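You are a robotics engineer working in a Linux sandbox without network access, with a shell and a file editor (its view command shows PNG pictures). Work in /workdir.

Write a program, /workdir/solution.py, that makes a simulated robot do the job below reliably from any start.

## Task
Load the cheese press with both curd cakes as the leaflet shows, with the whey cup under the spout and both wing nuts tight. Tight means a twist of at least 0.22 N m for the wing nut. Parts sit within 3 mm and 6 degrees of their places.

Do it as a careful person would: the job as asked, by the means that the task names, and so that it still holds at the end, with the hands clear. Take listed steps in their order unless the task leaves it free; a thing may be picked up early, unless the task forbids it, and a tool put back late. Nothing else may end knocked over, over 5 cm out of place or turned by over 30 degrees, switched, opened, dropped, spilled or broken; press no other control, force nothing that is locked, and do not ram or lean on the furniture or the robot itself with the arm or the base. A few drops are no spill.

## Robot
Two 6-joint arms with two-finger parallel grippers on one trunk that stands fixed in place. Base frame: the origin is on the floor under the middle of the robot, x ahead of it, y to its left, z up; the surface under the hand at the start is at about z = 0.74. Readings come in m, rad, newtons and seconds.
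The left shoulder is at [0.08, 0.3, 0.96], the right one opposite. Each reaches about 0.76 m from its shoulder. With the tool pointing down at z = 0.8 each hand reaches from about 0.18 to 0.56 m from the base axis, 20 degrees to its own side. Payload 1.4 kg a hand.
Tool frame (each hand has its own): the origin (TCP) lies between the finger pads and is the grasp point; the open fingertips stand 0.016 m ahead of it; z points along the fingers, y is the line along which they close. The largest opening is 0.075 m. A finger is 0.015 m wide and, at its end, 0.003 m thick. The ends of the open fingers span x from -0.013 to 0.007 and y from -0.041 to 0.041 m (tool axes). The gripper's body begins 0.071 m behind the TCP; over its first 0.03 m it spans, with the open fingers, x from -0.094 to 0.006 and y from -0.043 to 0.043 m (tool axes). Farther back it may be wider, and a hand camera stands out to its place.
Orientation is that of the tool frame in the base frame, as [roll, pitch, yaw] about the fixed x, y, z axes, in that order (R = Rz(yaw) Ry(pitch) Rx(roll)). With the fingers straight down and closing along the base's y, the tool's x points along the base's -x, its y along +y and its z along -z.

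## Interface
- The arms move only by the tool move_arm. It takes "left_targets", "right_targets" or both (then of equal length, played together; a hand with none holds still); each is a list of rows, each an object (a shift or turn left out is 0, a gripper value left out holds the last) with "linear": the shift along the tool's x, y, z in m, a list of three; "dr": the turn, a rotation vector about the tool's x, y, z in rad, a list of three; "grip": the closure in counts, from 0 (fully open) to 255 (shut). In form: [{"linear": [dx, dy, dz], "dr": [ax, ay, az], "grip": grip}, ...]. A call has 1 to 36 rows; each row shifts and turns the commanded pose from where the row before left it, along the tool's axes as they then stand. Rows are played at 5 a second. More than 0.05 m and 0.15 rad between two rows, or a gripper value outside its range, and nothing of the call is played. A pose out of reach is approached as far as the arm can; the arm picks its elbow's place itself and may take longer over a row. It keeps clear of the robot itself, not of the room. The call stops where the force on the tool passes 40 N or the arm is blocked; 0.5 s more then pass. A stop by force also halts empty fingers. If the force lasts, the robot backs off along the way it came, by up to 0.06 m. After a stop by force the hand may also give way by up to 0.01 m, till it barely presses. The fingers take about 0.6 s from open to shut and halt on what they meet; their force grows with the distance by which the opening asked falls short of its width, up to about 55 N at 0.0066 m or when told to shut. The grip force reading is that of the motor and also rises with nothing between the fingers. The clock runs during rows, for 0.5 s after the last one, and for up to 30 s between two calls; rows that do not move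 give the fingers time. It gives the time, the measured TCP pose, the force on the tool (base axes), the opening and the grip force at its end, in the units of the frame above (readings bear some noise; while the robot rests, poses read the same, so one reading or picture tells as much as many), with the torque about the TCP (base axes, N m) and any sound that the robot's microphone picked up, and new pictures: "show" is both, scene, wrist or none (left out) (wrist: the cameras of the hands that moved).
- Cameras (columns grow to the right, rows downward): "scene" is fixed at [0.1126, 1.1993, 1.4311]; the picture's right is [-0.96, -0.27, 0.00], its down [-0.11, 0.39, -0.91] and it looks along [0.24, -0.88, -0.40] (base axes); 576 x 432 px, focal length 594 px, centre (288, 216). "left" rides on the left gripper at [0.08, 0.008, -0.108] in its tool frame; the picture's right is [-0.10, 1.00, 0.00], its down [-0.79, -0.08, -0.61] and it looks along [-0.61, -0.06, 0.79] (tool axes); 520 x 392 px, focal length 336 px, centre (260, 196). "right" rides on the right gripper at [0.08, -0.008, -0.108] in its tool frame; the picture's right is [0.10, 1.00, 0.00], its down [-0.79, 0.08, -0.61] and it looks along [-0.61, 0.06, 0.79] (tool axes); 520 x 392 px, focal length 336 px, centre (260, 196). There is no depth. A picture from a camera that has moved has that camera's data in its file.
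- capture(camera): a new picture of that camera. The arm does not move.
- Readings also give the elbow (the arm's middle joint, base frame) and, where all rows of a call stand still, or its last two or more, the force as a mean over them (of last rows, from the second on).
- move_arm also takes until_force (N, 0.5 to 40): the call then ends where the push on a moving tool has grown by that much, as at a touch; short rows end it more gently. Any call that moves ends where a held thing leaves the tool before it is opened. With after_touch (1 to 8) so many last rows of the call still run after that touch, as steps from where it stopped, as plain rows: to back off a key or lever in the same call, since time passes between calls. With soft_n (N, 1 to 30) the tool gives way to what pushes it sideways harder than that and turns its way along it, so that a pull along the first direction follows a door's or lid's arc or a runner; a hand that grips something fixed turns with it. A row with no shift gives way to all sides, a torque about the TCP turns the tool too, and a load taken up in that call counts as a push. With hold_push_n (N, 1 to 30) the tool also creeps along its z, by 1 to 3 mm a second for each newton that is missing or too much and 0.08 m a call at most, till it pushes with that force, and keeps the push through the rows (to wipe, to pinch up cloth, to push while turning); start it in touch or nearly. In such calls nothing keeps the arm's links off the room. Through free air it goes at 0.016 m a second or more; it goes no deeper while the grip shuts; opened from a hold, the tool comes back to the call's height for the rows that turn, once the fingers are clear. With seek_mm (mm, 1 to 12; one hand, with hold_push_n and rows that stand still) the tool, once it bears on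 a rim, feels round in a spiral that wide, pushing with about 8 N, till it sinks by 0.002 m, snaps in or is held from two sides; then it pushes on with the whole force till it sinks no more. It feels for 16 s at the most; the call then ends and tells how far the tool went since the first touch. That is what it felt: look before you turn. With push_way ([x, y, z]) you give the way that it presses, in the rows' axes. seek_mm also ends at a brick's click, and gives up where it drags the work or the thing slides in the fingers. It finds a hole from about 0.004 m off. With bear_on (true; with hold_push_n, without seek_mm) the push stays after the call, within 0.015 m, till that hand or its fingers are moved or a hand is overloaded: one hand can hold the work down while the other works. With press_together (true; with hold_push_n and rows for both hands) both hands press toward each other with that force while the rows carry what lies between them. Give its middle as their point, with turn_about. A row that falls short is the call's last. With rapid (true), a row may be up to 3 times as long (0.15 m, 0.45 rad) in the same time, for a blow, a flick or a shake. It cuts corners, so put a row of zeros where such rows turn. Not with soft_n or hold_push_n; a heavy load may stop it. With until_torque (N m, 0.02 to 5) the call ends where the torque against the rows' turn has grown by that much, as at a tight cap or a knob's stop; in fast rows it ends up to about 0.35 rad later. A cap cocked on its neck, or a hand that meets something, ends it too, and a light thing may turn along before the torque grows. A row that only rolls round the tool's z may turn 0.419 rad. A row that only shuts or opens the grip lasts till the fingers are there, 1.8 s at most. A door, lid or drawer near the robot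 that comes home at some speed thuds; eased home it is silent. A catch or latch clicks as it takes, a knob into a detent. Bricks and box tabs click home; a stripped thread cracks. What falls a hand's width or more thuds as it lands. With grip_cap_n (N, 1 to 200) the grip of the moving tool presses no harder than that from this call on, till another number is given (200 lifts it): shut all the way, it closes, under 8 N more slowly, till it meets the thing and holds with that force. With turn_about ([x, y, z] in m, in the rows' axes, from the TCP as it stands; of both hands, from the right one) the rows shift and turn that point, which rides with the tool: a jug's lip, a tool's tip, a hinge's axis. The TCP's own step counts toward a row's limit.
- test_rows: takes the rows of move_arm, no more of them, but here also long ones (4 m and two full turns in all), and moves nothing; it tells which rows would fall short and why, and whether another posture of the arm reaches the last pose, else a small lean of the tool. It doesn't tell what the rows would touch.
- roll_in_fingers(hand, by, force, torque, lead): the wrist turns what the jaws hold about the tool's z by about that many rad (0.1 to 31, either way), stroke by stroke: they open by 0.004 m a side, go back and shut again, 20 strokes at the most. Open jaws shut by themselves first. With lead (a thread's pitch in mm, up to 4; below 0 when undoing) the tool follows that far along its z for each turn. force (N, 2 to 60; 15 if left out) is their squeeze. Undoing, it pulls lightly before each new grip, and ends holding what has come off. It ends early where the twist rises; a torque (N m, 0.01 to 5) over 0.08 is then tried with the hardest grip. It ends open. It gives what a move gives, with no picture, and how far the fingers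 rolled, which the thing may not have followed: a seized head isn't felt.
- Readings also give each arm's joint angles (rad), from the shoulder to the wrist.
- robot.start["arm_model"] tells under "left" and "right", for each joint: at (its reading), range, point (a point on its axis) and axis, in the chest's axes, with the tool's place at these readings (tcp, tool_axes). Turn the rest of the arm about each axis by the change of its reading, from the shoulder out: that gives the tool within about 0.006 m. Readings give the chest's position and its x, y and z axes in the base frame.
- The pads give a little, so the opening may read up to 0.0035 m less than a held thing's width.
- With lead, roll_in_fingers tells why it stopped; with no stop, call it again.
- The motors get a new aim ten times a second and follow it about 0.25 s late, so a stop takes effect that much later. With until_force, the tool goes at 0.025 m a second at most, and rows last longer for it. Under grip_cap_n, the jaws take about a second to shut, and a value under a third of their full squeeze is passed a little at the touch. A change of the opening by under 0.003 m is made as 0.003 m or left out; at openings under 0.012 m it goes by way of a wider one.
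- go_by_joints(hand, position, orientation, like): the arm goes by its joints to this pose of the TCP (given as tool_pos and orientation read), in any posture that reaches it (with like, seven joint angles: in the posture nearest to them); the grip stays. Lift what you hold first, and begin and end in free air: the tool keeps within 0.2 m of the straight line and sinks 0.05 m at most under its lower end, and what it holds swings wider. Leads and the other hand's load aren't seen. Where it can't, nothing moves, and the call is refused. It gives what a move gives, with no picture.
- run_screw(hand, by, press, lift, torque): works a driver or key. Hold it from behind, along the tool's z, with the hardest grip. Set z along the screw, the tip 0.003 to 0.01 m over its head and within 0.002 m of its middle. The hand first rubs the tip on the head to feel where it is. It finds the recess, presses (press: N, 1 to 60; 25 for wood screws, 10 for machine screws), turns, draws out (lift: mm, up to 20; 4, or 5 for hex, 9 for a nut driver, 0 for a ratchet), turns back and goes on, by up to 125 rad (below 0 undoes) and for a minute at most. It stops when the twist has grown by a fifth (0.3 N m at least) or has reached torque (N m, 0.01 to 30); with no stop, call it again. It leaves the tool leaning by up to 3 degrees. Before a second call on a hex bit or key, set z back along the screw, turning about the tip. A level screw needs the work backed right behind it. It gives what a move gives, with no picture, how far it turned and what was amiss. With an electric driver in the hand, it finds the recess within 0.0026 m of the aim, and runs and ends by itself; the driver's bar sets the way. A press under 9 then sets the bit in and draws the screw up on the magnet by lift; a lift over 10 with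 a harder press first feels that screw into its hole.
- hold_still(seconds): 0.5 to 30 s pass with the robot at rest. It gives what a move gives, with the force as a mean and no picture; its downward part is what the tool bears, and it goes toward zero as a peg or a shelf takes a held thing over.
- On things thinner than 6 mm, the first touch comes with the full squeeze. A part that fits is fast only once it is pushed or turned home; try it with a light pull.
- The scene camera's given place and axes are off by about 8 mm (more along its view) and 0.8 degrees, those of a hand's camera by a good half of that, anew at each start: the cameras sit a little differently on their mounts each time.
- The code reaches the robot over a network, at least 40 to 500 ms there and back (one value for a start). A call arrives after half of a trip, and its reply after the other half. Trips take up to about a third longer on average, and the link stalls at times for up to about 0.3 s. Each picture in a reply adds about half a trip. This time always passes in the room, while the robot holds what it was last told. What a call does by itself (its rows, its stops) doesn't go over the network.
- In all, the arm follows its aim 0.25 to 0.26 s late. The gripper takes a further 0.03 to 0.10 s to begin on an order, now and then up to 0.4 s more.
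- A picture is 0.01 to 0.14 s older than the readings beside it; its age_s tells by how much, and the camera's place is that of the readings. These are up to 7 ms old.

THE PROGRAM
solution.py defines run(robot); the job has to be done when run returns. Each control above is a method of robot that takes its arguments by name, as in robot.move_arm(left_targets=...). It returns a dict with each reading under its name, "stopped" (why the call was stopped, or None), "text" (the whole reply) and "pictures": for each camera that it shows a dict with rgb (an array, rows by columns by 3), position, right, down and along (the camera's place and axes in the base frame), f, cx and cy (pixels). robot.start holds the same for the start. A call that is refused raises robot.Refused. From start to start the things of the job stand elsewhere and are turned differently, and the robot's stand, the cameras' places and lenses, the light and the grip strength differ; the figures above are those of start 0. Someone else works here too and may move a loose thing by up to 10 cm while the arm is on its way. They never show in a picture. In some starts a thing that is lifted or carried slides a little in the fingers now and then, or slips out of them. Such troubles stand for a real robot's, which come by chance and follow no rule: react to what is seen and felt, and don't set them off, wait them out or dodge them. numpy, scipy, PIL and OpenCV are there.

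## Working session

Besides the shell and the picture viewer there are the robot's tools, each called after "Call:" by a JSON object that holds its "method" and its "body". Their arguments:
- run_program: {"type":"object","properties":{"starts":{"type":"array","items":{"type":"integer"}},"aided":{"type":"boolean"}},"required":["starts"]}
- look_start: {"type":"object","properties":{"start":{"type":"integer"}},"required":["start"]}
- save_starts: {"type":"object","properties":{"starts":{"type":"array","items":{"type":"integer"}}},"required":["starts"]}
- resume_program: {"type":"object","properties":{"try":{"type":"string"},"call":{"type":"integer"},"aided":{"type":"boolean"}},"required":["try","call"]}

Start 0 reads:
time: 0.0
left_tool_pos: [0.3998, 0.3037, 0.8822]
left_orientation: [3.128, 0.016, 3.127]
left_contact_force: [-0.1, -0.6, 0.8]
left_wrist_torque: [0.0, 0.01, 0.02]
left_grip_width: 0.075
left_grasp_force: 0.1
left_joint angles: [-0.002, 0.464, 0.0, 1.641, 1.021, 1.585, -0.016]
left_elbow: [0.198, 0.3001, 1.1961]
right_tool_pos: [0.3987, -0.3004, 0.883]
right_orientation: [-3.131, 0.014, -3.124]
right_contact_force: [0.1, 0.8, 1.0]
right_wrist_torque: [0.0, -0.03, 0.02]
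right_grip_width: 0.075
right_grasp_force: 0.0
right_joint angles: [0.005, 0.463, 0.0, 1.639, 1.026, 1.581, -0.012]
right_elbow: [0.1982, -0.299, 1.1959]
chest position: [-0.0002, 0.0001, 0.9599]
chest axes: [[1.0, 0.0, 0.0], [0.0, 1.0, 0.0], [0.0, 0.0, 1.0]]
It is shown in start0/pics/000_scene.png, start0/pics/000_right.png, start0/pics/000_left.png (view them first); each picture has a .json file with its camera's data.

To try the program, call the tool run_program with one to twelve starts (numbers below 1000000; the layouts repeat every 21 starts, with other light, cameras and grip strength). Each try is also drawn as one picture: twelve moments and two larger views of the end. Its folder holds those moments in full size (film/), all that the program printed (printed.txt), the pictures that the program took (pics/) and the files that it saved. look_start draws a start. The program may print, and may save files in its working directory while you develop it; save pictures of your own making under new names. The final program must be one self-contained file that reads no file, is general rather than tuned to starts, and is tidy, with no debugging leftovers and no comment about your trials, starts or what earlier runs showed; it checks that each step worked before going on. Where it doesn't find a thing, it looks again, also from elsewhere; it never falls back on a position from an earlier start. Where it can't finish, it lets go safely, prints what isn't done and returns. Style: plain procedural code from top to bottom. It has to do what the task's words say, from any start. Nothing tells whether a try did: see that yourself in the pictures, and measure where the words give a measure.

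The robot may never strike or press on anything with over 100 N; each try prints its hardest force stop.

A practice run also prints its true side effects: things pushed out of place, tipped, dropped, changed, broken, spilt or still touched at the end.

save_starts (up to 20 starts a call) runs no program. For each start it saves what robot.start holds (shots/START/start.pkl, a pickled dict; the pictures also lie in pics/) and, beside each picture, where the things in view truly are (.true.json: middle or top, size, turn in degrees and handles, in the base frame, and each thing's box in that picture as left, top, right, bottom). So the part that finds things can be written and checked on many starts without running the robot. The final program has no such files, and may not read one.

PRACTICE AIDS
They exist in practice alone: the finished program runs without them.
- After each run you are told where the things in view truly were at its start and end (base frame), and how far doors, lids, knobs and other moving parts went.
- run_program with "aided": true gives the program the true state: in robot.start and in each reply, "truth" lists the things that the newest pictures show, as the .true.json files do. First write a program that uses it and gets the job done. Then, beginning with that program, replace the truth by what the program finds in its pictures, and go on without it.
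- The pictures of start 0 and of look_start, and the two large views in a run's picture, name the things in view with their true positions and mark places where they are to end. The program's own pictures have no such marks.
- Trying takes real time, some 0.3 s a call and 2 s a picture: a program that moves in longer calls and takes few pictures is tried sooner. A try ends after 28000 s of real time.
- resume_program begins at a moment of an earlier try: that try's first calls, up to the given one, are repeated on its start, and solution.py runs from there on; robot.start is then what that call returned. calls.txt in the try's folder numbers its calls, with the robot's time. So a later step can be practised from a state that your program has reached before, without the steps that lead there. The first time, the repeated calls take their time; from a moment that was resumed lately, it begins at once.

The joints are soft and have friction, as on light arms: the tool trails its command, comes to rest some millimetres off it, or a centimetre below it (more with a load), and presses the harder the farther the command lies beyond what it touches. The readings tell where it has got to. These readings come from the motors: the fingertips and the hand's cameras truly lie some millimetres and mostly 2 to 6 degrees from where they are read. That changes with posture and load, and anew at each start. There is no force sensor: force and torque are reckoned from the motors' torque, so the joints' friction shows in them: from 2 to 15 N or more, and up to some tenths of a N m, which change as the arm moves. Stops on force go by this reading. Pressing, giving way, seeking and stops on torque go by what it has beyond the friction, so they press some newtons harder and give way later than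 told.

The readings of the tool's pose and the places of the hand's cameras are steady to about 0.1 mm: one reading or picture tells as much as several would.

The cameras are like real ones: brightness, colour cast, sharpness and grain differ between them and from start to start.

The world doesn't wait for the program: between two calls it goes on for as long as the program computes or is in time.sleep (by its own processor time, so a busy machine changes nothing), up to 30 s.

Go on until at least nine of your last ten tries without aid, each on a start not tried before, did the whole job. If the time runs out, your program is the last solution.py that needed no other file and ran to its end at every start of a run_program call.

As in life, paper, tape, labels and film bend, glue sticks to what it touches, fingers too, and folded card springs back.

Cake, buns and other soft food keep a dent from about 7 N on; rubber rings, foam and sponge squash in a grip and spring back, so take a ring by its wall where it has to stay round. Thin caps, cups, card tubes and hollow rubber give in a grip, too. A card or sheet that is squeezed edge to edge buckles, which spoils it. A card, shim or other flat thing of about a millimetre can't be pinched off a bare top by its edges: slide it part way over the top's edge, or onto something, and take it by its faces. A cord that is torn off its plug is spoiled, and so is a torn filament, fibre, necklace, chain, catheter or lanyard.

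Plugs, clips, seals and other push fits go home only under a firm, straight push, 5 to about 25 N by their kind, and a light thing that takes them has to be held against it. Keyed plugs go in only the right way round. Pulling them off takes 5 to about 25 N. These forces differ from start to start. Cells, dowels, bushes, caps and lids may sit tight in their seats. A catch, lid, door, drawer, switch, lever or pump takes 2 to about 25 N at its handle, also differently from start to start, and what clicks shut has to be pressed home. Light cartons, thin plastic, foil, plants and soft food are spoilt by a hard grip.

```bash
cd /workdir; ls -laR . | head -50; cat start0/pics/*.json; nproc; free -g; python3 -V
```

```text
.:
total 16
drwxr-xr-x  4 agent agent 4096 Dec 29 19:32 .
drwxr-xr-x 22 root  root  4096 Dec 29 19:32 ..
drwxr-xr-x  2 agent agent 4096 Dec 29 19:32 pics
drwxr-xr-x  3 agent agent 4096 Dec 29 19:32 start0

./pics:
total 8
drwxr-xr-x 2 agent agent 4096 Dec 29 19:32 .
drwxr-xr-x 4 agent agent 4096 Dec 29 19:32 ..

./start0:
total 12
drwxr-xr-x 3 agent agent 4096 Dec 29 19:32 .
drwxr-xr-x 4 agent agent 4096 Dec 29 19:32 ..
drwxr-xr-x 2 agent agent 4096 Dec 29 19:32 pics

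./start0/pics:
total 892
drwxr-xr-x 2 agent agent   4096 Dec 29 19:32 .
drwxr-xr-x 3 agent agent   4096 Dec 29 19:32 ..
-rw-r--r-- 1 agent agent    197 Jan  1  1970 000_left.json
-rw-r--r-- 1 agent agent 228806 Jan  1  1970 000_left.png
-rw-r--r-- 1 agent agent    200 Jan  1  1970 000_right.json
-rw-r--r-- 1 agent agent 314155 Jan  1  1970 000_right.png
-rw-r--r-- 1 agent agent    198 Jan  1  1970 000_scene.json
-rw-r--r-- 1 agent agent 347086 Jan  1  1970 000_scene.png
{"position": [0.3172, 0.3113, 0.9888], "right": [0.1112, 0.9937, 0.0163], "down": [0.776, -0.097, 0.6232], "along": [0.6209, -0.0566, -0.7819], "f": 335.6, "cx": 260.0, "cy": 196.0, "age_s": 0.087}{"position": [0.3175, -0.3087, 0.9905], "right": [-0.1134, 0.9935, -0.0103], "down": [0.7777, 0.0952, 0.6214], "along": [0.6184, 0.0624, -0.7835], "f": 335.6, "cx": 260.0, "cy": 196.0, "age_s": 0.079}{"position": [0.1126, 1.1993, 1.4311], "right": [-0.9637, -0.2669, 0.0], "down": [-0.1077, 0.389, -0.9149], "along": [0.2442, -0.8817, -0.4036], "f": 593.5, "cx": 288.0, "cy": 216.0, "age_s": 0.075}2
               total        used        free      shared  buff/cache   available
Mem:               3           0           3           0           0           3
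Swap:              0           0           0
Python 3.13.15
```

View /workdir/start0/pics/000_scene.png

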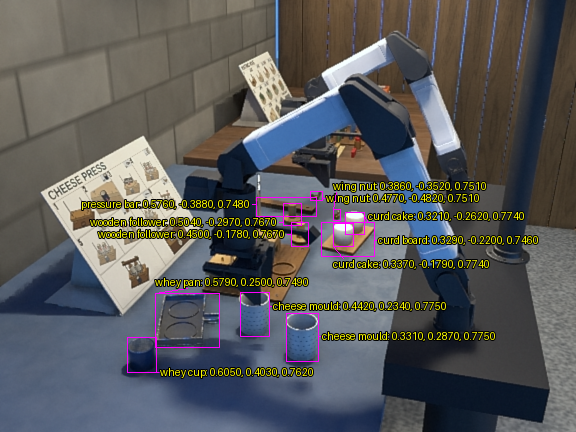

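View /workdir/start0/pics/000_right.png

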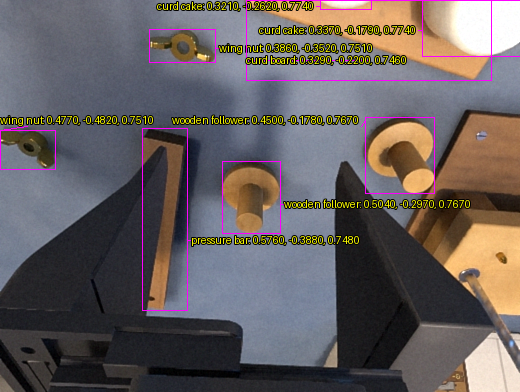

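View /workdir/start0/pics/000_left.png

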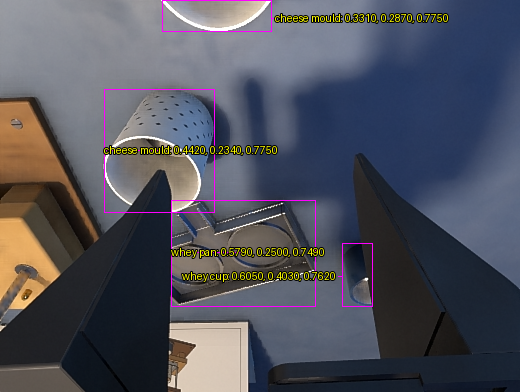

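Call:
{"method": "save_starts", "body": {"starts": [0,1,2,3,4,5,6,7,8,9,10,11,12,13,14,15,16,17,18,19]}}

```text
shots/0: start.pkl, pics/000_scene.true.json, pics/000_right.true.json, pics/000_left.true.json
shots/1: start.pkl, pics/000_scene.true.json, pics/000_right.true.json, pics/000_left.true.json
shots/2: start.pkl, pics/000_scene.true.json, pics/000_right.true.json, pics/000_left.true.json
shots/3: start.pkl, pics/000_scene.true.json, pics/000_right.true.json, pics/000_left.true.json
shots/4: start.pkl, pics/000_scene.true.json, pics/000_right.true.json, pics/000_left.true.json
shots/5: start.pkl, pics/000_scene.true.json, pics/000_right.true.json, pics/000_left.true.json
shots/6: start.pkl, pics/000_scene.true.json, pics/000_right.true.json, pics/000_left.true.json
shots/7: start.pkl, pics/000_scene.true.json, pics/000_right.true.json, pics/000_left.true.json
shots/8: start.pkl, pics/000_scene.true.json, pics/000_right.true.json, pics/000_left.true.json
shots/9: start.pkl, pics/000_scene.true.json, pics/000_right.true.json, pics/000_left.true.json
shots/10: start.pkl, pics/000_scene.true.json, pics/000_right.true.json, pics/000_left.true.json
shots/11: start.pkl, pics/000_scene.true.json, pics/000_right.true.json, pics/000_left.true.json
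shots/12: start.pkl, pics/000_scene.true.json, pics/000_right.true.json, pics/000_left.true.json
shots/13: start.pkl, pics/000_scene.true.json, pics/000_right.true.json, pics/000_left.true.json
shots/14: start.pkl, pics/000_scene.true.json, pics/000_right.true.json, pics/000_left.true.json
shots/15: start.pkl, pics/000_scene.true.json, pics/000_right.true.json, pics/000_left.true.json
shots/16: start.pkl, pics/000_scene.true.json, pics/000_right.true.json, pics/000_left.true.json
shots/17: start.pkl, pics/000_scene.true.json, pics/000_right.true.json, pics/000_left.true.json
shots/18: start.pkl, pics/000_scene.true.json, pics/000_right.true.json, pics/000_left.true.json
shots/19: start.pkl, pics/000_scene.true.json, pics/000_right.true.json, pics/000_left.true.json
```

```bash
cd /workdir; ls -R shots | head -40; cat shots/0/pics/*.true.json; python3 -c "
import pickle
d=pickle.load(open('shots/0/start.pkl','rb'))
for k,v in d.items():
    if k!='pictures': print(k, ':', v)
print(d['pictures'].keys())
"
```

```text
shots:
0
1
10
11
12
13
14
15
16
17
18
19
2
3
4
5
6
7
8
9

shots/0:
pics
start.pkl

shots/0/pics:
000_left.json
000_left.png
000_left.true.json
000_right.json
000_right.png
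000_right.true.json
000_scene.json
000_scene.png
000_scene.true.json

shots/1:
pics
start.pkl
{"time_s": 0.0, "things": [{"name": "whey pan", "centre": [0.579, 0.25, 0.749], "size": [0.166, 0.12, 0.018], "yaw": -70.0, "tilt": 0, "foot_top_z": [0.74, 0.758], "box": [171, 200, 315, 306]}, {"name": "cheese mould", "centre": [0.331, 0.287, 0.775], "size": [0.059, 0.059, 0.07], "yaw": -122.0, "tilt": 0, "foot_top_z": [0.74, 0.81], "box": [162, 0, 271, 31]}, {"name": "curd cake", "centre": [0.337, -0.179, 0.774], "size": [0.051, 0.051, 0.045], "yaw": -101.0, "tilt": 0, "foot_top_z": [0.752, 0.797]}, {"name": "wooden follower", "centre": [0.45, -0.178, 0.767], "size": [0.052, 0.052, 0.054], "yaw": -63.0, "tilt": 0, "foot_top_z": [0.74, 0.794]}, {"name": "cheese mould", "centre": [0.442, 0.234, 0.775], "size": [0.059, 0.059, 0.07], "yaw": -88.0, "tilt": 0, "foot_top_z": [0.74, 0.81], "box": [104, 89, 214, 212]}, {"name": "curd cake", "centre": [0.321, -0.262, 0.774], "size": [0.051, 0.051, 0.045], "yaw": -101.0, "tilt": 0, "foot_top_z": [0.752, 0.797]}, {"name": "wooden follower", "centre": [0.504, -0.297, 0.767], "size": [0.052, 0.052, 0.054], "yaw": -80.0, "tilt": 0, "foot_top_z": [0.74, 0.794]}, {"name": "pressure bar", "centre": [0.576, -0.388, 0.748], "size": [0.24, 0.032, 0.016], "yaw": -9.0, "tilt": 0, "foot_top_z": [0.74, 0.756]}, {"name": "whey cup", "centre": [0.605, 0.403, 0.762], "size": [0.049, 0.049, 0.044], "yaw": -64.0, "tilt": 0, "foot_top_z": [0.74, 0.784], "box": [342, 243, 372, 306]}, {"name": "wing nut", "centre": [0.477, -0.482, 0.751], "size": [0.044, 0.018, 0.022], "yaw": -127.0, "tilt": 0, "foot_top_z": [0.74, 0.762]}, {"name": "wing nut", "centre": [0.386, -0.352, 0.751], "size": [0.044, 0.018, 0.022], "yaw": -98.0, "tilt": 0, "foot_top_z": [0.74, 0.762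]}, {"name": "curd board", "centre": [0.329, -0.22, 0.746], "size": [0.17, 0.09, 0.012], "yaw": -101.0, "tilt": 0, "foot_top_z": [0.74, 0.752]}]}{"time_s": 0.0, "things": [{"name": "whey pan", "centre": [0.579, 0.25, 0.749], "size": [0.166, 0.12, 0.018], "yaw": -70.0, "tilt": 0, "foot_top_z": [0.74, 0.758]}, {"name": "cheese mould", "centre": [0.331, 0.287, 0.775], "size": [0.059, 0.059, 0.07], "yaw": -122.0, "tilt": 0, "foot_top_z": [0.74, 0.81]}, {"name": "curd cake", "centre": [0.337, -0.179, 0.774], "size": [0.051, 0.051, 0.045], "yaw": -101.0, "tilt": 0, "foot_top_z": [0.752, 0.797], "box": [422, 0, 520, 56]}, {"name": "wooden follower", "centre": [0.45, -0.178, 0.767], "size": [0.052, 0.052, 0.054], "yaw": -63.0, "tilt": 0, "foot_top_z": [0.74, 0.794], "box": [365, 117, 434, 193]}, {"name": "cheese mould", "centre": [0.442, 0.234, 0.775], "size": [0.059, 0.059, 0.07], "yaw": -88.0, "tilt": 0, "foot_top_z": [0.74, 0.81]}, {"name": "curd cake", "centre": [0.321, -0.262, 0.774], "size": [0.051, 0.051, 0.045], "yaw": -101.0, "tilt": 0, "foot_top_z": [0.752, 0.797], "box": [320, 0, 371, 9]}, {"name": "wooden follower", "centre": [0.504, -0.297, 0.767], "size": [0.052, 0.052, 0.054], "yaw": -80.0, "tilt": 0, "foot_top_z": [0.74, 0.794], "box": [222, 161, 280, 233]}, {"name": "pressure bar", "centre": [0.576, -0.388, 0.748], "size": [0.24, 0.032, 0.016], "yaw": -9.0, "tilt": 0, "foot_top_z": [0.74, 0.756], "box": [142, 128, 187, 310]}, {"name": "whey cup", "centre": [0.605, 0.403, 0.762], "size": [0.049, 0.049, 0.044], "yaw": -64.0, "tilt": 0, "foot_top_z": [0.74, 0.784]}, {"name": "wing nut", "centre": [0.477, -0.482, 0.751], "size": [0.044, 0.018, 0.022], "yaw": -127.0, "tilt": 0, "foot_top_z": [0.74, 0.762], "box": [0, 130, 55, 169]}, {"name": "wing nut", "centre": [0.386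, -0.352, 0.751], "size": [0.044, 0.018, 0.022], "yaw": -98.0, "tilt": 0, "foot_top_z": [0.74, 0.762], "box": [149, 29, 215, 62]}, {"name": "curd board", "centre": [0.329, -0.22, 0.746], "size": [0.17, 0.09, 0.012], "yaw": -101.0, "tilt": 0, "foot_top_z": [0.74, 0.752], "box": [246, 0, 491, 80]}]}{"time_s": 0.0, "things": [{"name": "whey pan", "centre": [0.579, 0.25, 0.749], "size": [0.166, 0.12, 0.018], "yaw": -70.0, "tilt": 0, "foot_top_z": [0.74, 0.758], "box": [155, 293, 219, 347]}, {"name": "cheese mould", "centre": [0.331, 0.287, 0.775], "size": [0.059, 0.059, 0.07], "yaw": -122.0, "tilt": 0, "foot_top_z": [0.74, 0.81], "box": [286, 313, 318, 361]}, {"name": "curd cake", "centre": [0.337, -0.179, 0.774], "size": [0.051, 0.051, 0.045], "yaw": -101.0, "tilt": 0, "foot_top_z": [0.752, 0.797], "box": [333, 223, 353, 246]}, {"name": "wooden follower", "centre": [0.45, -0.178, 0.767], "size": [0.052, 0.052, 0.054], "yaw": -63.0, "tilt": 0, "foot_top_z": [0.74, 0.794], "box": [291, 222, 308, 246]}, {"name": "cheese mould", "centre": [0.442, 0.234, 0.775], "size": [0.059, 0.059, 0.07], "yaw": -88.0, "tilt": 0, "foot_top_z": [0.74, 0.81], "box": [240, 292, 269, 336]}, {"name": "curd cake", "centre": [0.321, -0.262, 0.774], "size": [0.051, 0.051, 0.045], "yaw": -101.0, "tilt": 0, "foot_top_z": [0.752, 0.797], "box": [345, 212, 364, 234]}, {"name": "wooden follower", "centre": [0.504, -0.297, 0.767], "size": [0.052, 0.052, 0.054], "yaw": -80.0, "tilt": 0, "foot_top_z": [0.74, 0.794], "box": [283, 203, 301, 225]}, {"name": "pressure bar", "centre": [0.576, -0.388, 0.748], "size": [0.24, 0.032, 0.016], "yaw": -9.0, "tilt": 0, "foot_top_z": [0.74, 0.756], "box": [256, 197, 316, 216]}, {"name": "whey cup", "centre": [0.605, 0.403, 0.762], "size": [0.049, 0.049, 0.044], "yaw": -64.0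, "tilt": 0, "foot_top_z": [0.74, 0.784], "box": [127, 337, 156, 372]}, {"name": "wing nut", "centre": [0.477, -0.482, 0.751], "size": [0.044, 0.018, 0.022], "yaw": -127.0, "tilt": 0, "foot_top_z": [0.74, 0.762], "box": [310, 191, 322, 200]}, {"name": "wing nut", "centre": [0.386, -0.352, 0.751], "size": [0.044, 0.018, 0.022], "yaw": -98.0, "tilt": 0, "foot_top_z": [0.74, 0.762], "box": [333, 209, 340, 220]}, {"name": "curd board", "centre": [0.329, -0.22, 0.746], "size": [0.17, 0.09, 0.012], "yaw": -101.0, "tilt": 0, "foot_top_z": [0.74, 0.752], "box": [321, 222, 374, 256]}]}stopped : None
text : time: 0.0
left_tool_pos: [0.3998, 0.3037, 0.8822]
left_orientation: [3.128, 0.016, 3.127]
left_contact_force: [-0.1, -0.6, 0.8]
left_wrist_torque: [0.0, 0.01, 0.02]
left_grip_width: 0.075
left_grasp_force: 0.1
left_joint angles: [-0.002, 0.464, 0.0, 1.641, 1.021, 1.585, -0.016]
left_elbow: [0.198, 0.3001, 1.1961]
right_tool_pos: [0.3987, -0.3004, 0.883]
right_orientation: [-3.131, 0.014, -3.124]
right_contact_force: [0.1, 0.8, 1.0]
right_wrist_torque: [0.0, -0.03, 0.02]
right_grip_width: 0.075
right_grasp_force: 0.0
right_joint angles: [0.005, 0.463, 0.0, 1.639, 1.026, 1.581, -0.012]
right_elbow: [0.1982, -0.299, 1.1959]
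chest position: [-0.0002, 0.0001, 0.9599]
chest axes: [[1.0, 0.0, 0.0], [0.0, 1.0, 0.0], [0.0, 0.0, 1.0]]
time : 0.0
left_tool_pos : [0.3998, 0.3037, 0.8822]
left_orientation : [3.128, 0.016, 3.127]
left_contact_force : [-0.1, -0.6, 0.8]
left_wrist_torque : [0.0, 0.01, 0.02]
left_grip_width : 0.075
left_grasp_force : 0.1
left_joint angles : [-0.002, 0.464, 0.0, 1.641, 1.021, 1.585, -0.016]
left_elbow : [0.198, 0.3001, 1.1961]
right_tool_pos : [0.3987, -0.3004, 0.883]
right_orientation : [-3.131, 0.014, -3.124]
right_contact_force : [0.1, 0.8, 1.0]
right_wrist_torque : [0.0, -0.03, 0.02]
right_grip_width : 0.075
right_grasp_force : 0.0
right_joint angles : [0.005, 0.463, 0.0, 1.639, 1.026, 1.581, -0.012]
right_elbow : [0.1982, -0.299, 1.1959]
chest position : [-0.0002, 0.0001, 0.9599]
chest axes : [[1.0, 0.0, 0.0], [0.0, 1.0, 0.0], [0.0, 0.0, 1.0]]
arm_model : {'left': {'at': [-0.00209, 0.46408, 0.0, 1.63991, 1.02119, 1.58424, -0.01553], 'range': [[-2.58309, 3.01942], [-1.53589, 2.05949], [0.0, 0.0], [0.03491, 3.05433], [-1.53589, 1.53589], [0.03491, 3.10669], [-2.05949, 2.05949]], 'point': [[0.06, 0.3, -0.0409], [0.08, 0.3, 0.0], [0.08, 0.3, 0.0], [0.1982, 0.3003, 0.2361], [0.4397, 0.3008, 0.1632], [0.4804, 0.3009, 0.0899], [0.4415, 0.3013, 0.0539]], 'axis': [[0.0, 0.0, -1.0], [-0.0022, 1.0, 0.0], [0.0, 0.0, 0.0], [-0.0022, 1.0, 0.0], [-0.0022, 1.0, 0.0], [0.9999, 0.0022, 0.0164], [-0.0163, -0.0135, 0.9998]], 'slides': [False, False, False, False, False, False, False], 'tcp': [0.3996, 0.3037, -0.0777], 'tool_axes': [[-0.9998, 0.0133, -0.0162], [0.0131, 0.9998, 0.0138], [0.0163, 0.0135, -0.9998]]}, 'right': {'at': [0.00489, 0.46286, 0.0, 1.63921, 1.02625, 1.58057, -0.01169], 'range': [[-2.58309, 3.01942], [-1.53589, 2.05949], [0.0, 0.0], [0.03491, 3.05433], [-1.53589, 1.53589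], [0.03491, 3.10669], [-2.05949, 2.05949]], 'point': [[0.06, -0.3, -0.0409], [0.08, -0.2999, 0.0], [0.08, -0.2999, 0.0], [0.1979, -0.2993, 0.2362], [0.4395, -0.2981, 0.1638], [0.48, -0.2979, 0.0904], [0.4409, -0.2985, 0.0545]], 'axis': [[0.0, 0.0, 1.0], [-0.005, 1.0, 0.0], [0.0, 0.0, 0.0], [-0.005, 1.0, 0.0], [-0.005, 1.0, 0.0], [-0.9999, -0.005, -0.0132], [0.0133, -0.0096, -0.9999]], 'slides': [False, False, False, False, False, False, False], 'tcp': [0.3987, -0.3005, -0.077], 'tool_axes': [[-0.9998, -0.0167, -0.0131], [-0.0165, 0.9998, -0.0099], [0.0133, -0.0096, -0.9999]]}}
dict_keys(['scene', 'right', 'left'])
```

```bash
cd /workdir; mkdir -p dev; cat > dev/mont.py <<'E'
import sys
from PIL import Image, ImageDraw
def mont(files,out,cols,scale=1.0,labels=None):
    ims=[Image.open(f).convert('RGB') if isinstance(f,str) else Image.fromarray(f) for f in files]
    w=int(max(i.width for i in ims)*scale);h=int(max(i.height for i in ims)*scale)
    rows=(len(ims)+cols-1)//cols
    M=Image.new('RGB',(w*cols,h*rows))
    for k,i in enumerate(ims):
        i=i.resize((int(i.width*scale),int(i.height*scale)),Image.LANCZOS)
        d=ImageDraw.Draw(i); d.text((3,3),labels[k] if labels else (files[k][-30:] if isinstance(files[k],str) else str(k)),fill=(255,255,0))
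        M.paste(i,((k%cols)*w,(k//cols)*h))
    M.save(out)
if __name__=='__main__':
    mont(sys.argv[4:],sys.argv[1],int(sys.argv[2]),float(sys.argv[3]))
E
python3 dev/mont.py dev/m.png 3 1 shots/{0,1,2,3,4,5,6,7,8}/pics/000_scene.png
python3 - <<'E'
from PIL import Image
i=Image.open('/workdir/shots/0/pics/000_scene.png').crop((30,120,400,390)).resize((1480,1080),Image.LANCZOS); i.save('/workdir/dev/z.png')
E
python3 - <<'E'
import json
for s in range(20):
    t=json.load(open(f'/workdir/shots/{s}/pics/000_scene.true.json'))['things']
    print(s,' | '.join(f"{x['name'].split()[-1]} {x['centre'][0]:.2f},{x['centre'][1]:.2f},{x['yaw']:.0f}" for x in t))
for s in range(20):
    t=json.load(open(f'/workdir/shots/{s}/pics/000_scene.true.json'))['things']
    print(s,{x['name'].split()[-1]:(x['size'],x['foot_top_z'][0]) for x in t}) if s<5 else None
E
```

```text
0 pan 0.58,0.25,-70 | mould 0.33,0.29,-122 | cake 0.34,-0.18,-101 | follower 0.45,-0.18,-63 | mould 0.44,0.23,-88 | cake 0.32,-0.26,-101 | follower 0.50,-0.30,-80 | bar 0.58,-0.39,-9 | cup 0.60,0.40,-64 | nut 0.48,-0.48,-127 | nut 0.39,-0.35,-98 | board 0.33,-0.22,-101
1 pan 0.63,0.31,-119 | mould 0.36,0.30,-90 | cake 0.36,-0.18,-66 | follower 0.62,-0.22,-102 | mould 0.46,0.20,-83 | cake 0.40,-0.26,-66 | follower 0.53,-0.21,-83 | bar 0.55,-0.39,10 | cup 0.46,0.44,-113 | nut 0.31,-0.46,-97 | nut 0.49,-0.47,-101 | board 0.38,-0.22,-66
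2 pan 0.56,0.33,-86 | mould 0.41,0.36,-56 | cake 0.44,-0.14,-81 | follower 0.63,-0.09,-75 | mould 0.38,0.22,-72 | cake 0.46,-0.22,-81 | follower 0.64,-0.19,-95 | bar 0.50,-0.34,9 | cup 0.41,0.46,-69 | nut 0.40,-0.46,-81 | nut 0.57,-0.46,-85 | board 0.45,-0.18,-81
3 pan 0.56,0.23,-91 | mould 0.33,0.23,-74 | cake 0.37,-0.18,-84 | follower 0.51,-0.18,-89 | mould 0.45,0.21,-91 | cake 0.38,-0.26,-84 | follower 0.61,-0.31,-98 | bar 0.54,-0.38,-2 | cup 0.54,0.43,-80 | nut 0.39,-0.48,-80 | nut 0.64,-0.46,-77 | board 0.37,-0.22,-84
4 pan 0.65,0.30,-123 | mould 0.42,0.35,-91 | cake 0.38,-0.14,-112 | follower 0.53,-0.13,-72 | mould 0.39,0.22,-55 | cake 0.35,-0.22,-112 | follower 0.50,-0.21,-82 | bar 0.51,-0.36,-2 | cup 0.37,0.43,-89 | nut 0.41,-0.46,-117 | nut 0.57,-0.45,-119 | board 0.37,-0.18,-112 | leaflet 0.74,-0.07,-99
5 pan 0.58,0.27,-79 | mould 0.31,0.22,-68 | cake 0.36,-0.14,-100 | follower 0.64,-0.23,-91 | mould 0.45,0.23,-83 | cake 0.34,-0.22,-100 | follower 0.56,-0.26,-93 | bar 0.52,-0.39,-9 | cup 0.49,0.43,-84 | nut 0.34,-0.33,-119 | nut 0.58,-0.50,-81 | board 0.35,-0.18,-100 | leaflet 0.79,0.13,-96
6 pan 0.56,0.28,-95 | mould 0.35,0.21,-117 | cake 0.40,-0.20,-115 | follower 0.64,-0.20,-120 | mould 0.44,0.26,-105 | cake 0.36,-0.28,-115 | follower 0.53,-0.21,-120 | bar 0.44,-0.40,6 | cup 0.42,0.45,-98 | nut 0.46,-0.50,-111 | nut 0.53,-0.50,-70 | board 0.38,-0.24,-115
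7 pan 0.65,0.30,-120 | mould 0.41,0.31,-79 | cake 0.43,-0.22,-92 | follower 0.53,-0.20,-64 | mould 0.48,0.17,-87 | cake 0.43,-0.30,-92 | follower 0.64,-0.33,-111 | bar 0.56,-0.40,3 | cup 0.35,0.41,-93 | nut 0.44,-0.48,-101 | nut 0.50,-0.49,-124 | board 0.43,-0.26,-92 | leaflet 0.74,-0.06,-96
8 pan 0.56,0.26,-91 | mould 0.32,0.30,-105 | cake 0.34,-0.20,-66 | follower 0.49,-0.23,-88 | mould 0.43,0.21,-106 | cake 0.37,-0.28,-66 | follower 0.56,-0.32,-78 | bar 0.63,-0.40,-1 | cup 0.49,0.39,-106 | nut 0.42,-0.45,-86 | nut 0.46,-0.38,-120 | board 0.36,-0.24,-66 | leaflet 0.75,0.02,-88
9 pan 0.68,0.25,-66 | mould 0.36,0.34,-109 | cake 0.37,-0.15,-87 | follower 0.51,-0.23,-100 | mould 0.46,0.23,-85 | cake 0.37,-0.23,-87 | follower 0.57,-0.32,-81 | bar 0.48,-0.40,8 | cup 0.42,0.43,-123 | nut 0.39,-0.50,-114 | nut 0.64,-0.39,-96 | board 0.37,-0.19,-87 | leaflet 0.73,-0.09,-85
10 pan 0.55,0.27,-92 | mould 0.38,0.37,-90 | cake 0.38,-0.16,-88 | follower 0.67,-0.12,-62 | mould 0.42,0.23,-107 | cake 0.39,-0.24,-88 | follower 0.68,-0.26,-70 | bar 0.57,-0.34,-6 | cup 0.36,0.50,-58 | nut 0.46,-0.42,-116 | nut 0.41,-0.37,-95 | board 0.38,-0.20,-88 | leaflet 0.77,0.16,-85
11 pan 0.57,0.30,-98 | mould 0.33,0.21,-101 | cake 0.36,-0.12,-72 | follower 0.62,-0.15,-124 | mould 0.42,0.26,-77 | cake 0.39,-0.20,-72 | follower 0.53,-0.27,-64 | bar 0.48,-0.38,-5 | cup 0.41,0.40,-98 | nut 0.42,-0.47,-75 | nut 0.48,-0.48,-114 | board 0.37,-0.16,-72
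12 pan 0.59,0.28,-73 | mould 0.35,0.27,-94 | cake 0.34,-0.12,-58 | follower 0.54,-0.16,-104 | mould 0.45,0.27,-114 | cake 0.38,-0.20,-58 | follower 0.55,-0.27,-104 | bar 0.59,-0.40,0 | cup 0.53,0.47,-106 | nut 0.42,-0.48,-65 | nut 0.47,-0.47,-107 | board 0.36,-0.16,-58 | leaflet 0.74,-0.12,-99
13 pan 0.66,0.29,-103 | mould 0.35,0.22,-67 | cake 0.38,-0.18,-113 | follower 0.54,-0.19,-103 | mould 0.49,0.24,-62 | cake 0.34,-0.26,-113 | follower 0.60,-0.28,-63 | bar 0.51,-0.39,-8 | cup 0.52,0.48,-89 | nut 0.37,-0.50,-106 | nut 0.54,-0.48,-53 | board 0.36,-0.22,-113 | leaflet 0.76,-0.04,-86
14 pan 0.63,0.27,-71 | mould 0.49,0.31,-107 | cake 0.42,-0.21,-80 | follower 0.68,-0.23,-97 | mould 0.47,0.19,-98 | cake 0.43,-0.29,-80 | follower 0.54,-0.30,-84 | bar 0.57,-0.39,5 | cup 0.46,0.40,-71 | nut 0.37,-0.47,-54 | nut 0.47,-0.47,-52 | board 0.43,-0.25,-80
15 pan 0.57,0.26,-80 | mould 0.39,0.34,-116 | cake 0.37,-0.14,-94 | follower 0.49,-0.17,-53 | mould 0.43,0.23,-118 | cake 0.36,-0.23,-94 | follower 0.49,-0.27,-66 | bar 0.59,-0.40,2 | cup 0.53,0.46,-116 | nut 0.42,-0.47,-52 | nut 0.61,-0.51,-87 | board 0.36,-0.19,-94
16 pan 0.57,0.28,-83 | mould 0.40,0.34,-74 | cake 0.45,-0.23,-93 | follower 0.63,-0.24,-91 | mould 0.39,0.23,-78 | cake 0.44,-0.31,-93 | follower 0.56,-0.20,-109 | bar 0.53,-0.40,0 | cup 0.52,0.46,-122 | nut 0.61,-0.46,-74 | board 0.44,-0.27,-93
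17 pan 0.56,0.23,-103 | mould 0.33,0.23,-106 | cake 0.35,-0.13,-60 | follower 0.60,-0.24,-89 | mould 0.42,0.23,-119 | cake 0.39,-0.21,-60 | follower 0.52,-0.22,-88 | bar 0.59,-0.39,-3 | cup 0.36,0.33,-70 | nut 0.41,-0.45,-62 | nut 0.49,-0.47,-119 | board 0.37,-0.17,-60
18 pan 0.56,0.34,-96 | mould 0.42,0.35,-83 | cake 0.36,-0.12,-92 | follower 0.60,-0.17,-107 | mould 0.36,0.24,-70 | cake 0.36,-0.21,-92 | follower 0.50,-0.18,-83 | bar 0.54,-0.33,-4 | cup 0.48,0.52,-92 | nut 0.37,-0.31,-78 | nut 0.53,-0.42,-117 | board 0.36,-0.17,-92 | leaflet 0.80,0.18,-76
19 pan 0.62,0.32,-59 | mould 0.32,0.27,-53 | cake 0.37,-0.20,-104 | follower 0.65,-0.23,-117 | mould 0.55,0.17,-80 | cake 0.35,-0.29,-104 | follower 0.51,-0.26,-97 | bar 0.59,-0.38,6 | cup 0.43,0.43,-91 | nut 0.44,-0.49,-127 | nut 0.53,-0.50,-60 | board 0.36,-0.24,-104
0 {'pan': ([0.166, 0.12, 0.018], 0.74), 'mould': ([0.059, 0.059, 0.07], 0.74), 'cake': ([0.051, 0.051, 0.045], 0.752), 'follower': ([0.052, 0.052, 0.054], 0.74), 'bar': ([0.24, 0.032, 0.016], 0.74), 'cup': ([0.049, 0.049, 0.044], 0.74), 'nut': ([0.044, 0.018, 0.022], 0.74), 'board': ([0.17, 0.09, 0.012], 0.74)}
1 {'pan': ([0.166, 0.12, 0.018], 0.74), 'mould': ([0.059, 0.059, 0.07], 0.74), 'cake': ([0.051, 0.051, 0.045], 0.752), 'follower': ([0.052, 0.052, 0.054], 0.74), 'bar': ([0.24, 0.032, 0.016], 0.74), 'cup': ([0.049, 0.049, 0.044], 0.74), 'nut': ([0.044, 0.018, 0.022], 0.74), 'board': ([0.17, 0.09, 0.012], 0.74)}
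2 {'pan': ([0.166, 0.12, 0.018], 0.74), 'mould': ([0.059, 0.059, 0.07], 0.74), 'cake': ([0.051, 0.051, 0.045], 0.752), 'follower': ([0.052, 0.052, 0.054], 0.74), 'bar': ([0.24, 0.032, 0.016], 0.74), 'cup': ([0.049, 0.049, 0.044], 0.74), 'nut': ([0.044, 0.018, 0.022], 0.74), 'board': ([0.17, 0.09, 0.012], 0.74)}
3 {'pan': ([0.166, 0.12, 0.018], 0.74), 'mould': ([0.059, 0.059, 0.07], 0.74), 'cake': ([0.051, 0.051, 0.045], 0.752), 'follower': ([0.052, 0.052, 0.054], 0.74), 'bar': ([0.24, 0.032, 0.016], 0.74), 'cup': ([0.049, 0.049, 0.044], 0.74), 'nut': ([0.044, 0.018, 0.022], 0.74), 'board': ([0.17, 0.09, 0.012], 0.74)}
4 {'pan': ([0.166, 0.12, 0.018], 0.74), 'mould': ([0.059, 0.059, 0.07], 0.74), 'cake': ([0.051, 0.051, 0.045], 0.752), 'follower': ([0.052, 0.052, 0.054], 0.74), 'bar': ([0.24, 0.032, 0.016], 0.74), 'cup': ([0.049, 0.049, 0.044], 0.74), 'nut': ([0.044, 0.018, 0.022], 0.74), 'board': ([0.17, 0.09, 0.012], 0.74), 'leaflet': ([0.42, 0.193, 0.265], 0.74)}
```

View /workdir/dev/m.png

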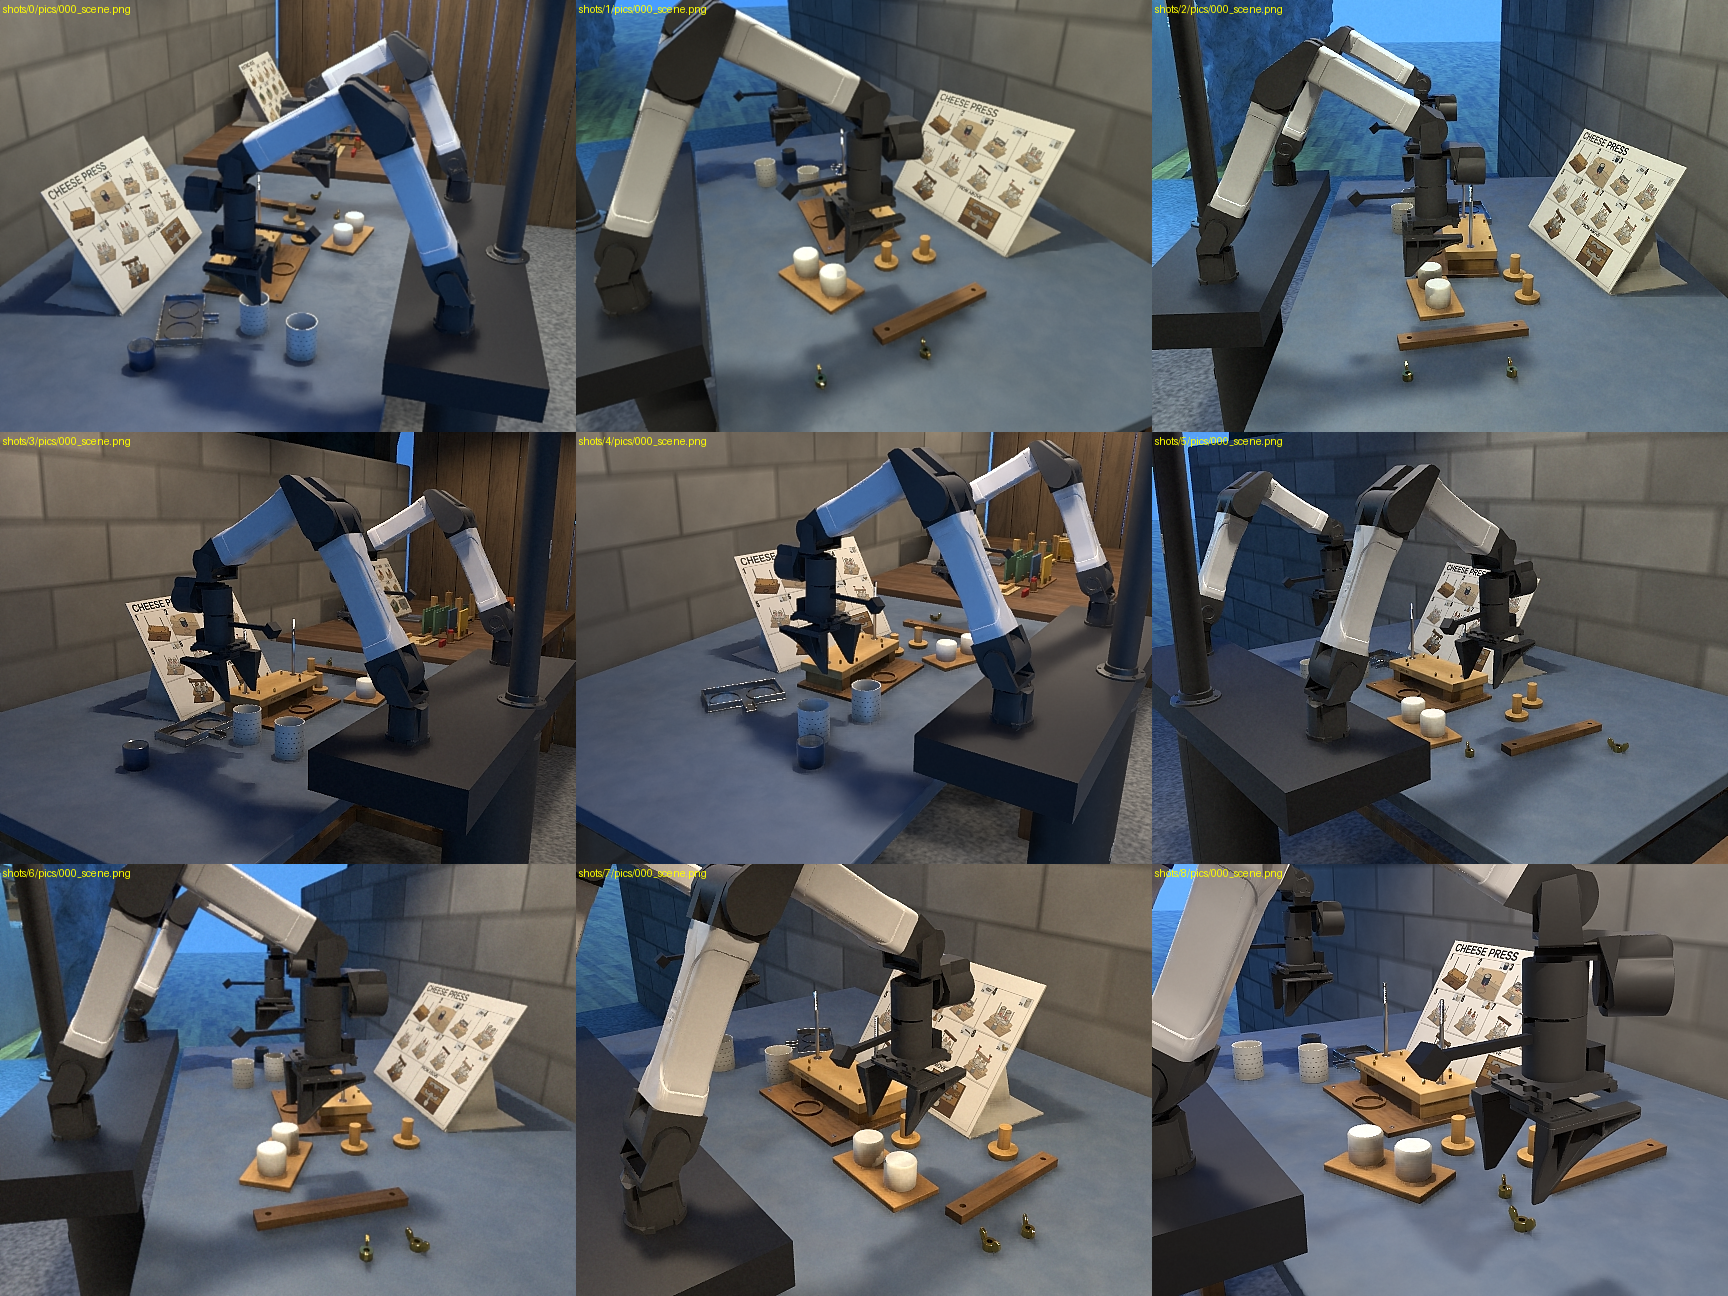

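View /workdir/dev/z.png

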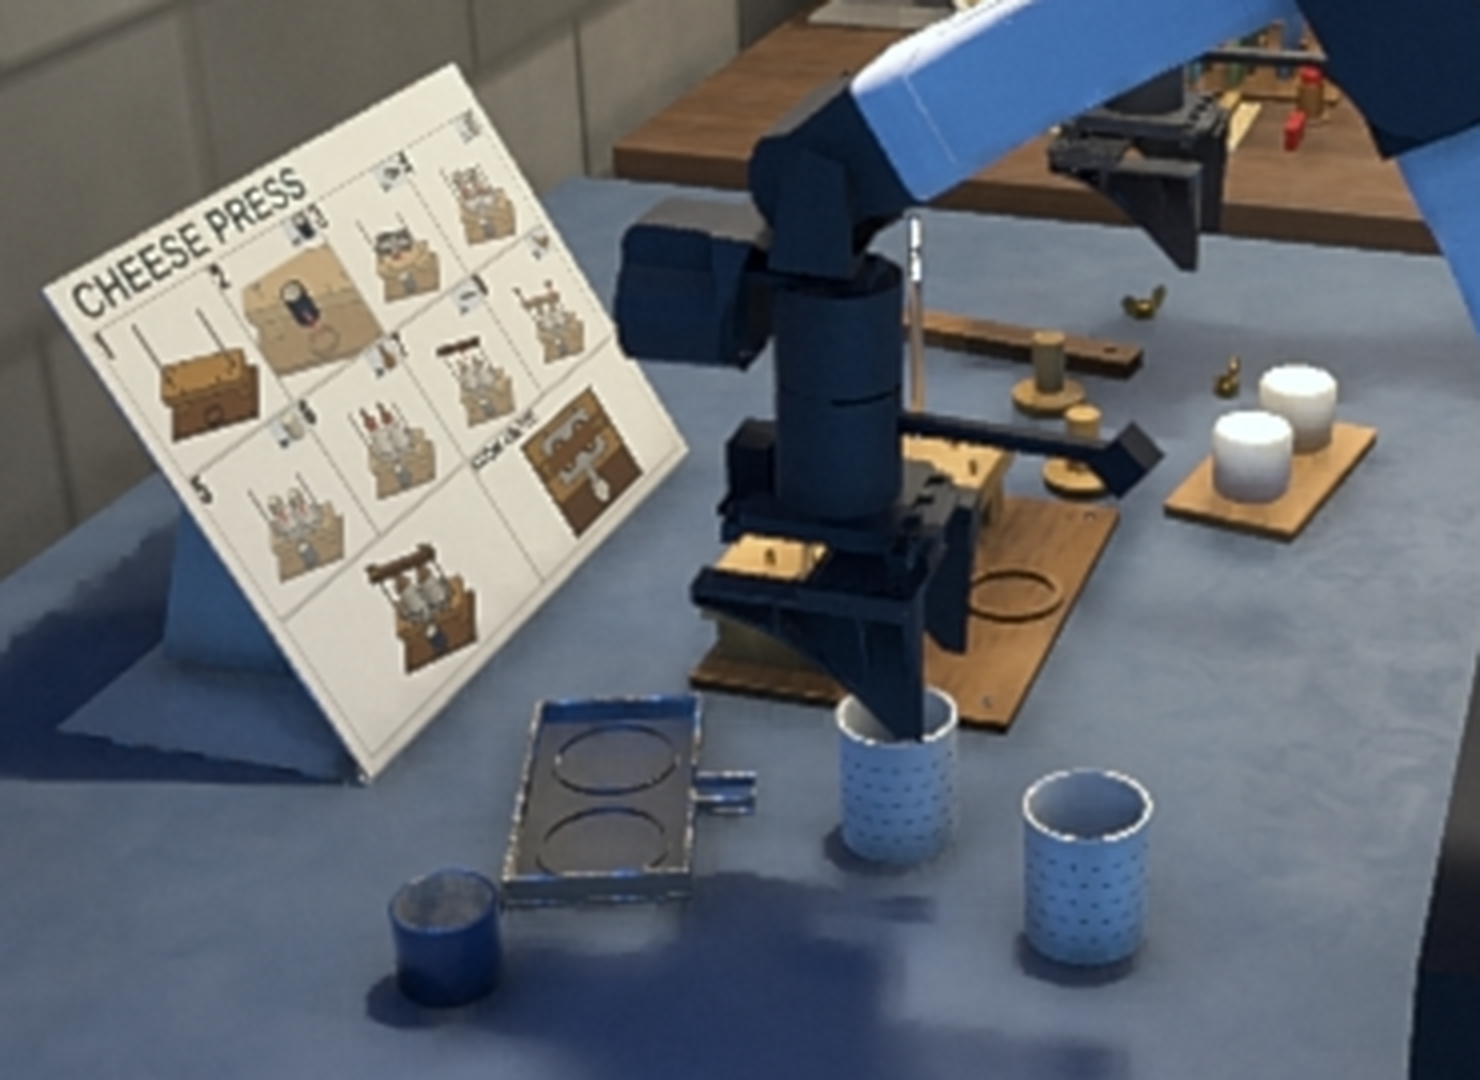

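Call:
{"method": "look_start", "body": {"start": 8}}

```text
time: 0.0
left_tool_pos: [0.3995, 0.299, 0.8832]
left_orientation: [3.136, 0.018, 3.119]
left_contact_force: [-0.1, -0.3, -0.5]
left_wrist_torque: [0.0, -0.02, 0.0]
left_grip_width: 0.0749
left_grasp_force: 0.0
left_joint angles: [0.009, 0.463, 0.0, 1.639, 1.025, 1.576, -0.014]
left_elbow: [0.1981, 0.2991, 1.196]
right_tool_pos: [0.3269, -0.5382, 0.8861]
right_orientation: [-3.117, 0.016, 3.128]
right_contact_force: [-0.9, 0.1, 0.4]
right_wrist_torque: [-0.01, -0.02, 0.02]
right_grip_width: 0.0749
right_grasp_force: 0.1
right_joint angles: [-0.651, 0.482, 0.0, 1.597, 1.035, 1.58, -0.637]
right_elbow: [0.1731, -0.3862, 1.194]
chest position: [0.0, 0.0001, 0.9599]
chest axes: [[1.0, 0.0, 0.0], [0.0, 1.0, 0.0], [0.0, 0.0, 1.0]]
pictures: runs/002_start8/pics/000_scene.png, runs/002_start8/pics/000_right.png, runs/002_start8/pics/000_left.png
```

```bash
cd /workdir; python3 dev/mont.py dev/m.png 4 0.9 shots/{1,2,3,4,5,6}/pics/000_{right,left}.png; python3 - <<'E'
import pickle,numpy as np
for s in range(20):
    d=pickle.load(open(f'/workdir/shots/{s}/start.pkl','rb'))
    p=d['pictures']
    print(s,d['left_tool_pos'],d['right_tool_pos'],d['chest position'],[ (k,p[k]['rgb'].shape[:2],round(p[k]['f'])) for k in p],p['scene']['position'])
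E
```

```text
0 [0.3998, 0.3037, 0.8822] [0.3987, -0.3004, 0.883] [-0.0002, 0.0001, 0.9599] [('scene', (432, 576), 594), ('right', (392, 520), 336), ('left', (392, 520), 336)] [0.1126 1.1993 1.4311]
1 [0.3997, 0.2992, 0.8837] [0.3996, -0.3023, 0.883] [0.0, 0.0, 0.96] [('scene', (432, 576), 425), ('right', (392, 520), 336), ('left', (392, 520), 336)] [ 0.2252 -0.9165  1.2957]
2 [0.3987, 0.3003, 0.8834] [0.3989, -0.301, 0.8827] [0.0002, 0.0, 0.9601] [('scene', (432, 576), 594), ('right', (392, 520), 336), ('left', (392, 520), 336)] [ 0.4166 -1.2772  1.308 ]
3 [0.3995, 0.2956, 0.8825] [0.4, -0.3057, 0.8832] [-0.0001, 0.0, 0.9601] [('scene', (432, 576), 594), ('right', (392, 520), 336), ('left', (392, 520), 336)] [-0.2778  1.1345  1.1957]
4 [0.3997, 0.2987, 0.8832] [0.3978, -0.3058, 0.8832] [0.0002, 0.0001, 0.9598] [('scene', (432, 576), 594), ('right', (392, 520), 336), ('left', (392, 520), 336)] [-0.213   1.147   1.2893]
5 [0.3991, 0.3059, 0.8837] [0.3971, -0.3016, 0.8828] [-0.0001, 0.0001, 0.96] [('scene', (432, 576), 594), ('right', (392, 520), 336), ('left', (392, 520), 336)] [-0.3797 -1.0906  1.2531]
6 [0.4, 0.3033, 0.8824] [0.3977, -0.3067, 0.8831] [0.0001, 0.0001, 0.9599] [('scene', (432, 576), 454), ('right', (392, 520), 336), ('left', (392, 520), 336)] [ 0.2762 -0.9764  1.1578]
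7 [0.3988, 0.306, 0.8828] [0.3982, -0.3069, 0.8832] [0.0001, 0.0, 0.9599] [('scene', (432, 576), 594), ('right', (392, 520), 336), ('left', (392, 520), 336)] [-0.0836 -0.8766  1.291 ]
8 [0.3995, 0.299, 0.8832] [0.3269, -0.5382, 0.8861] [0.0, 0.0001, 0.9599] [('scene', (432, 576), 594), ('right', (392, 520), 336), ('left', (392, 520), 336)] [-0.0062 -0.9086  1.1475]
9 [0.3997, 0.3004, 0.8835] [0.3996, -0.3023, 0.8826] [-0.0001, -0.0, 0.9597] [('scene', (432, 576), 542), ('right', (392, 520), 336), ('left', (392, 520), 336)] [-0.1274 -0.7343  1.3464]
10 [0.3998, 0.301, 0.8832] [0.3979, -0.3027, 0.884] [0.0, 0.0001, 0.96] [('scene', (432, 576), 594), ('right', (392, 520), 336), ('left', (392, 520), 336)] [-0.6679  1.9439  1.3855]
11 [0.3985, 0.2955, 0.8833] [0.3996, -0.3012, 0.8828] [0.0, 0.0001, 0.9601] [('scene', (432, 576), 473), ('right', (392, 520), 336), ('left', (392, 520), 336)] [ 0.4136 -0.9922  1.1227]
12 [0.3993, 0.2982, 0.8836] [0.3996, -0.3016, 0.8835] [0.0001, -0.0003, 0.9599] [('scene', (432, 576), 594), ('right', (392, 520), 336), ('left', (392, 520), 336)] [-0.2404 -1.1573  1.2195]
13 [0.3981, 0.296, 0.8835] [0.3981, -0.301, 0.8831] [0.0, 0.0001, 0.9599] [('scene', (432, 576), 444), ('right', (392, 520), 336), ('left', (392, 520), 336)] [ 0.1499 -0.9419  1.1981]
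14 [0.3981, 0.3022, 0.8828] [0.3189, -0.5403, 0.8859] [-0.0001, -0.0001, 0.9598] [('scene', (432, 576), 594), ('right', (392, 520), 336), ('left', (392, 520), 336)] [-0.807  -1.2079  1.2152]
15 [0.3993, 0.3011, 0.8828] [0.3994, -0.3044, 0.8835] [0.0, 0.0, 0.9599] [('scene', (432, 576), 486), ('right', (392, 520), 336), ('left', (392, 520), 336)] [0.2126 0.9267 1.3223]
16 [0.399, 0.3037, 0.8838] [0.3987, -0.2997, 0.8829] [-0.0001, 0.0001, 0.9599] [('scene', (432, 576), 594), ('right', (392, 520), 336), ('left', (392, 520), 336)] [-0.7621  1.1148  1.49  ]
17 [0.3986, 0.2999, 0.8846] [0.3985, -0.3004, 0.8832] [-0.0001, -0.0001, 0.9599] [('scene', (432, 576), 594), ('right', (392, 520), 336), ('left', (392, 520), 336)] [-0.6293 -0.7669  1.3438]
18 [0.3981, 0.3041, 0.8833] [0.398, -0.3032, 0.8829] [0.0001, 0.0002, 0.9598] [('scene', (432, 576), 594), ('right', (392, 520), 336), ('left', (392, 520), 336)] [-0.1984 -1.4173  1.6515]
19 [0.4002, 0.306, 0.8834] [0.3985, -0.3021, 0.8833] [-0.0002, -0.0, 0.9599] [('scene', (432, 576), 594), ('right', (392, 520), 336), ('left', (392, 520), 336)] [-0.2773 -1.0986  1.4072]
```

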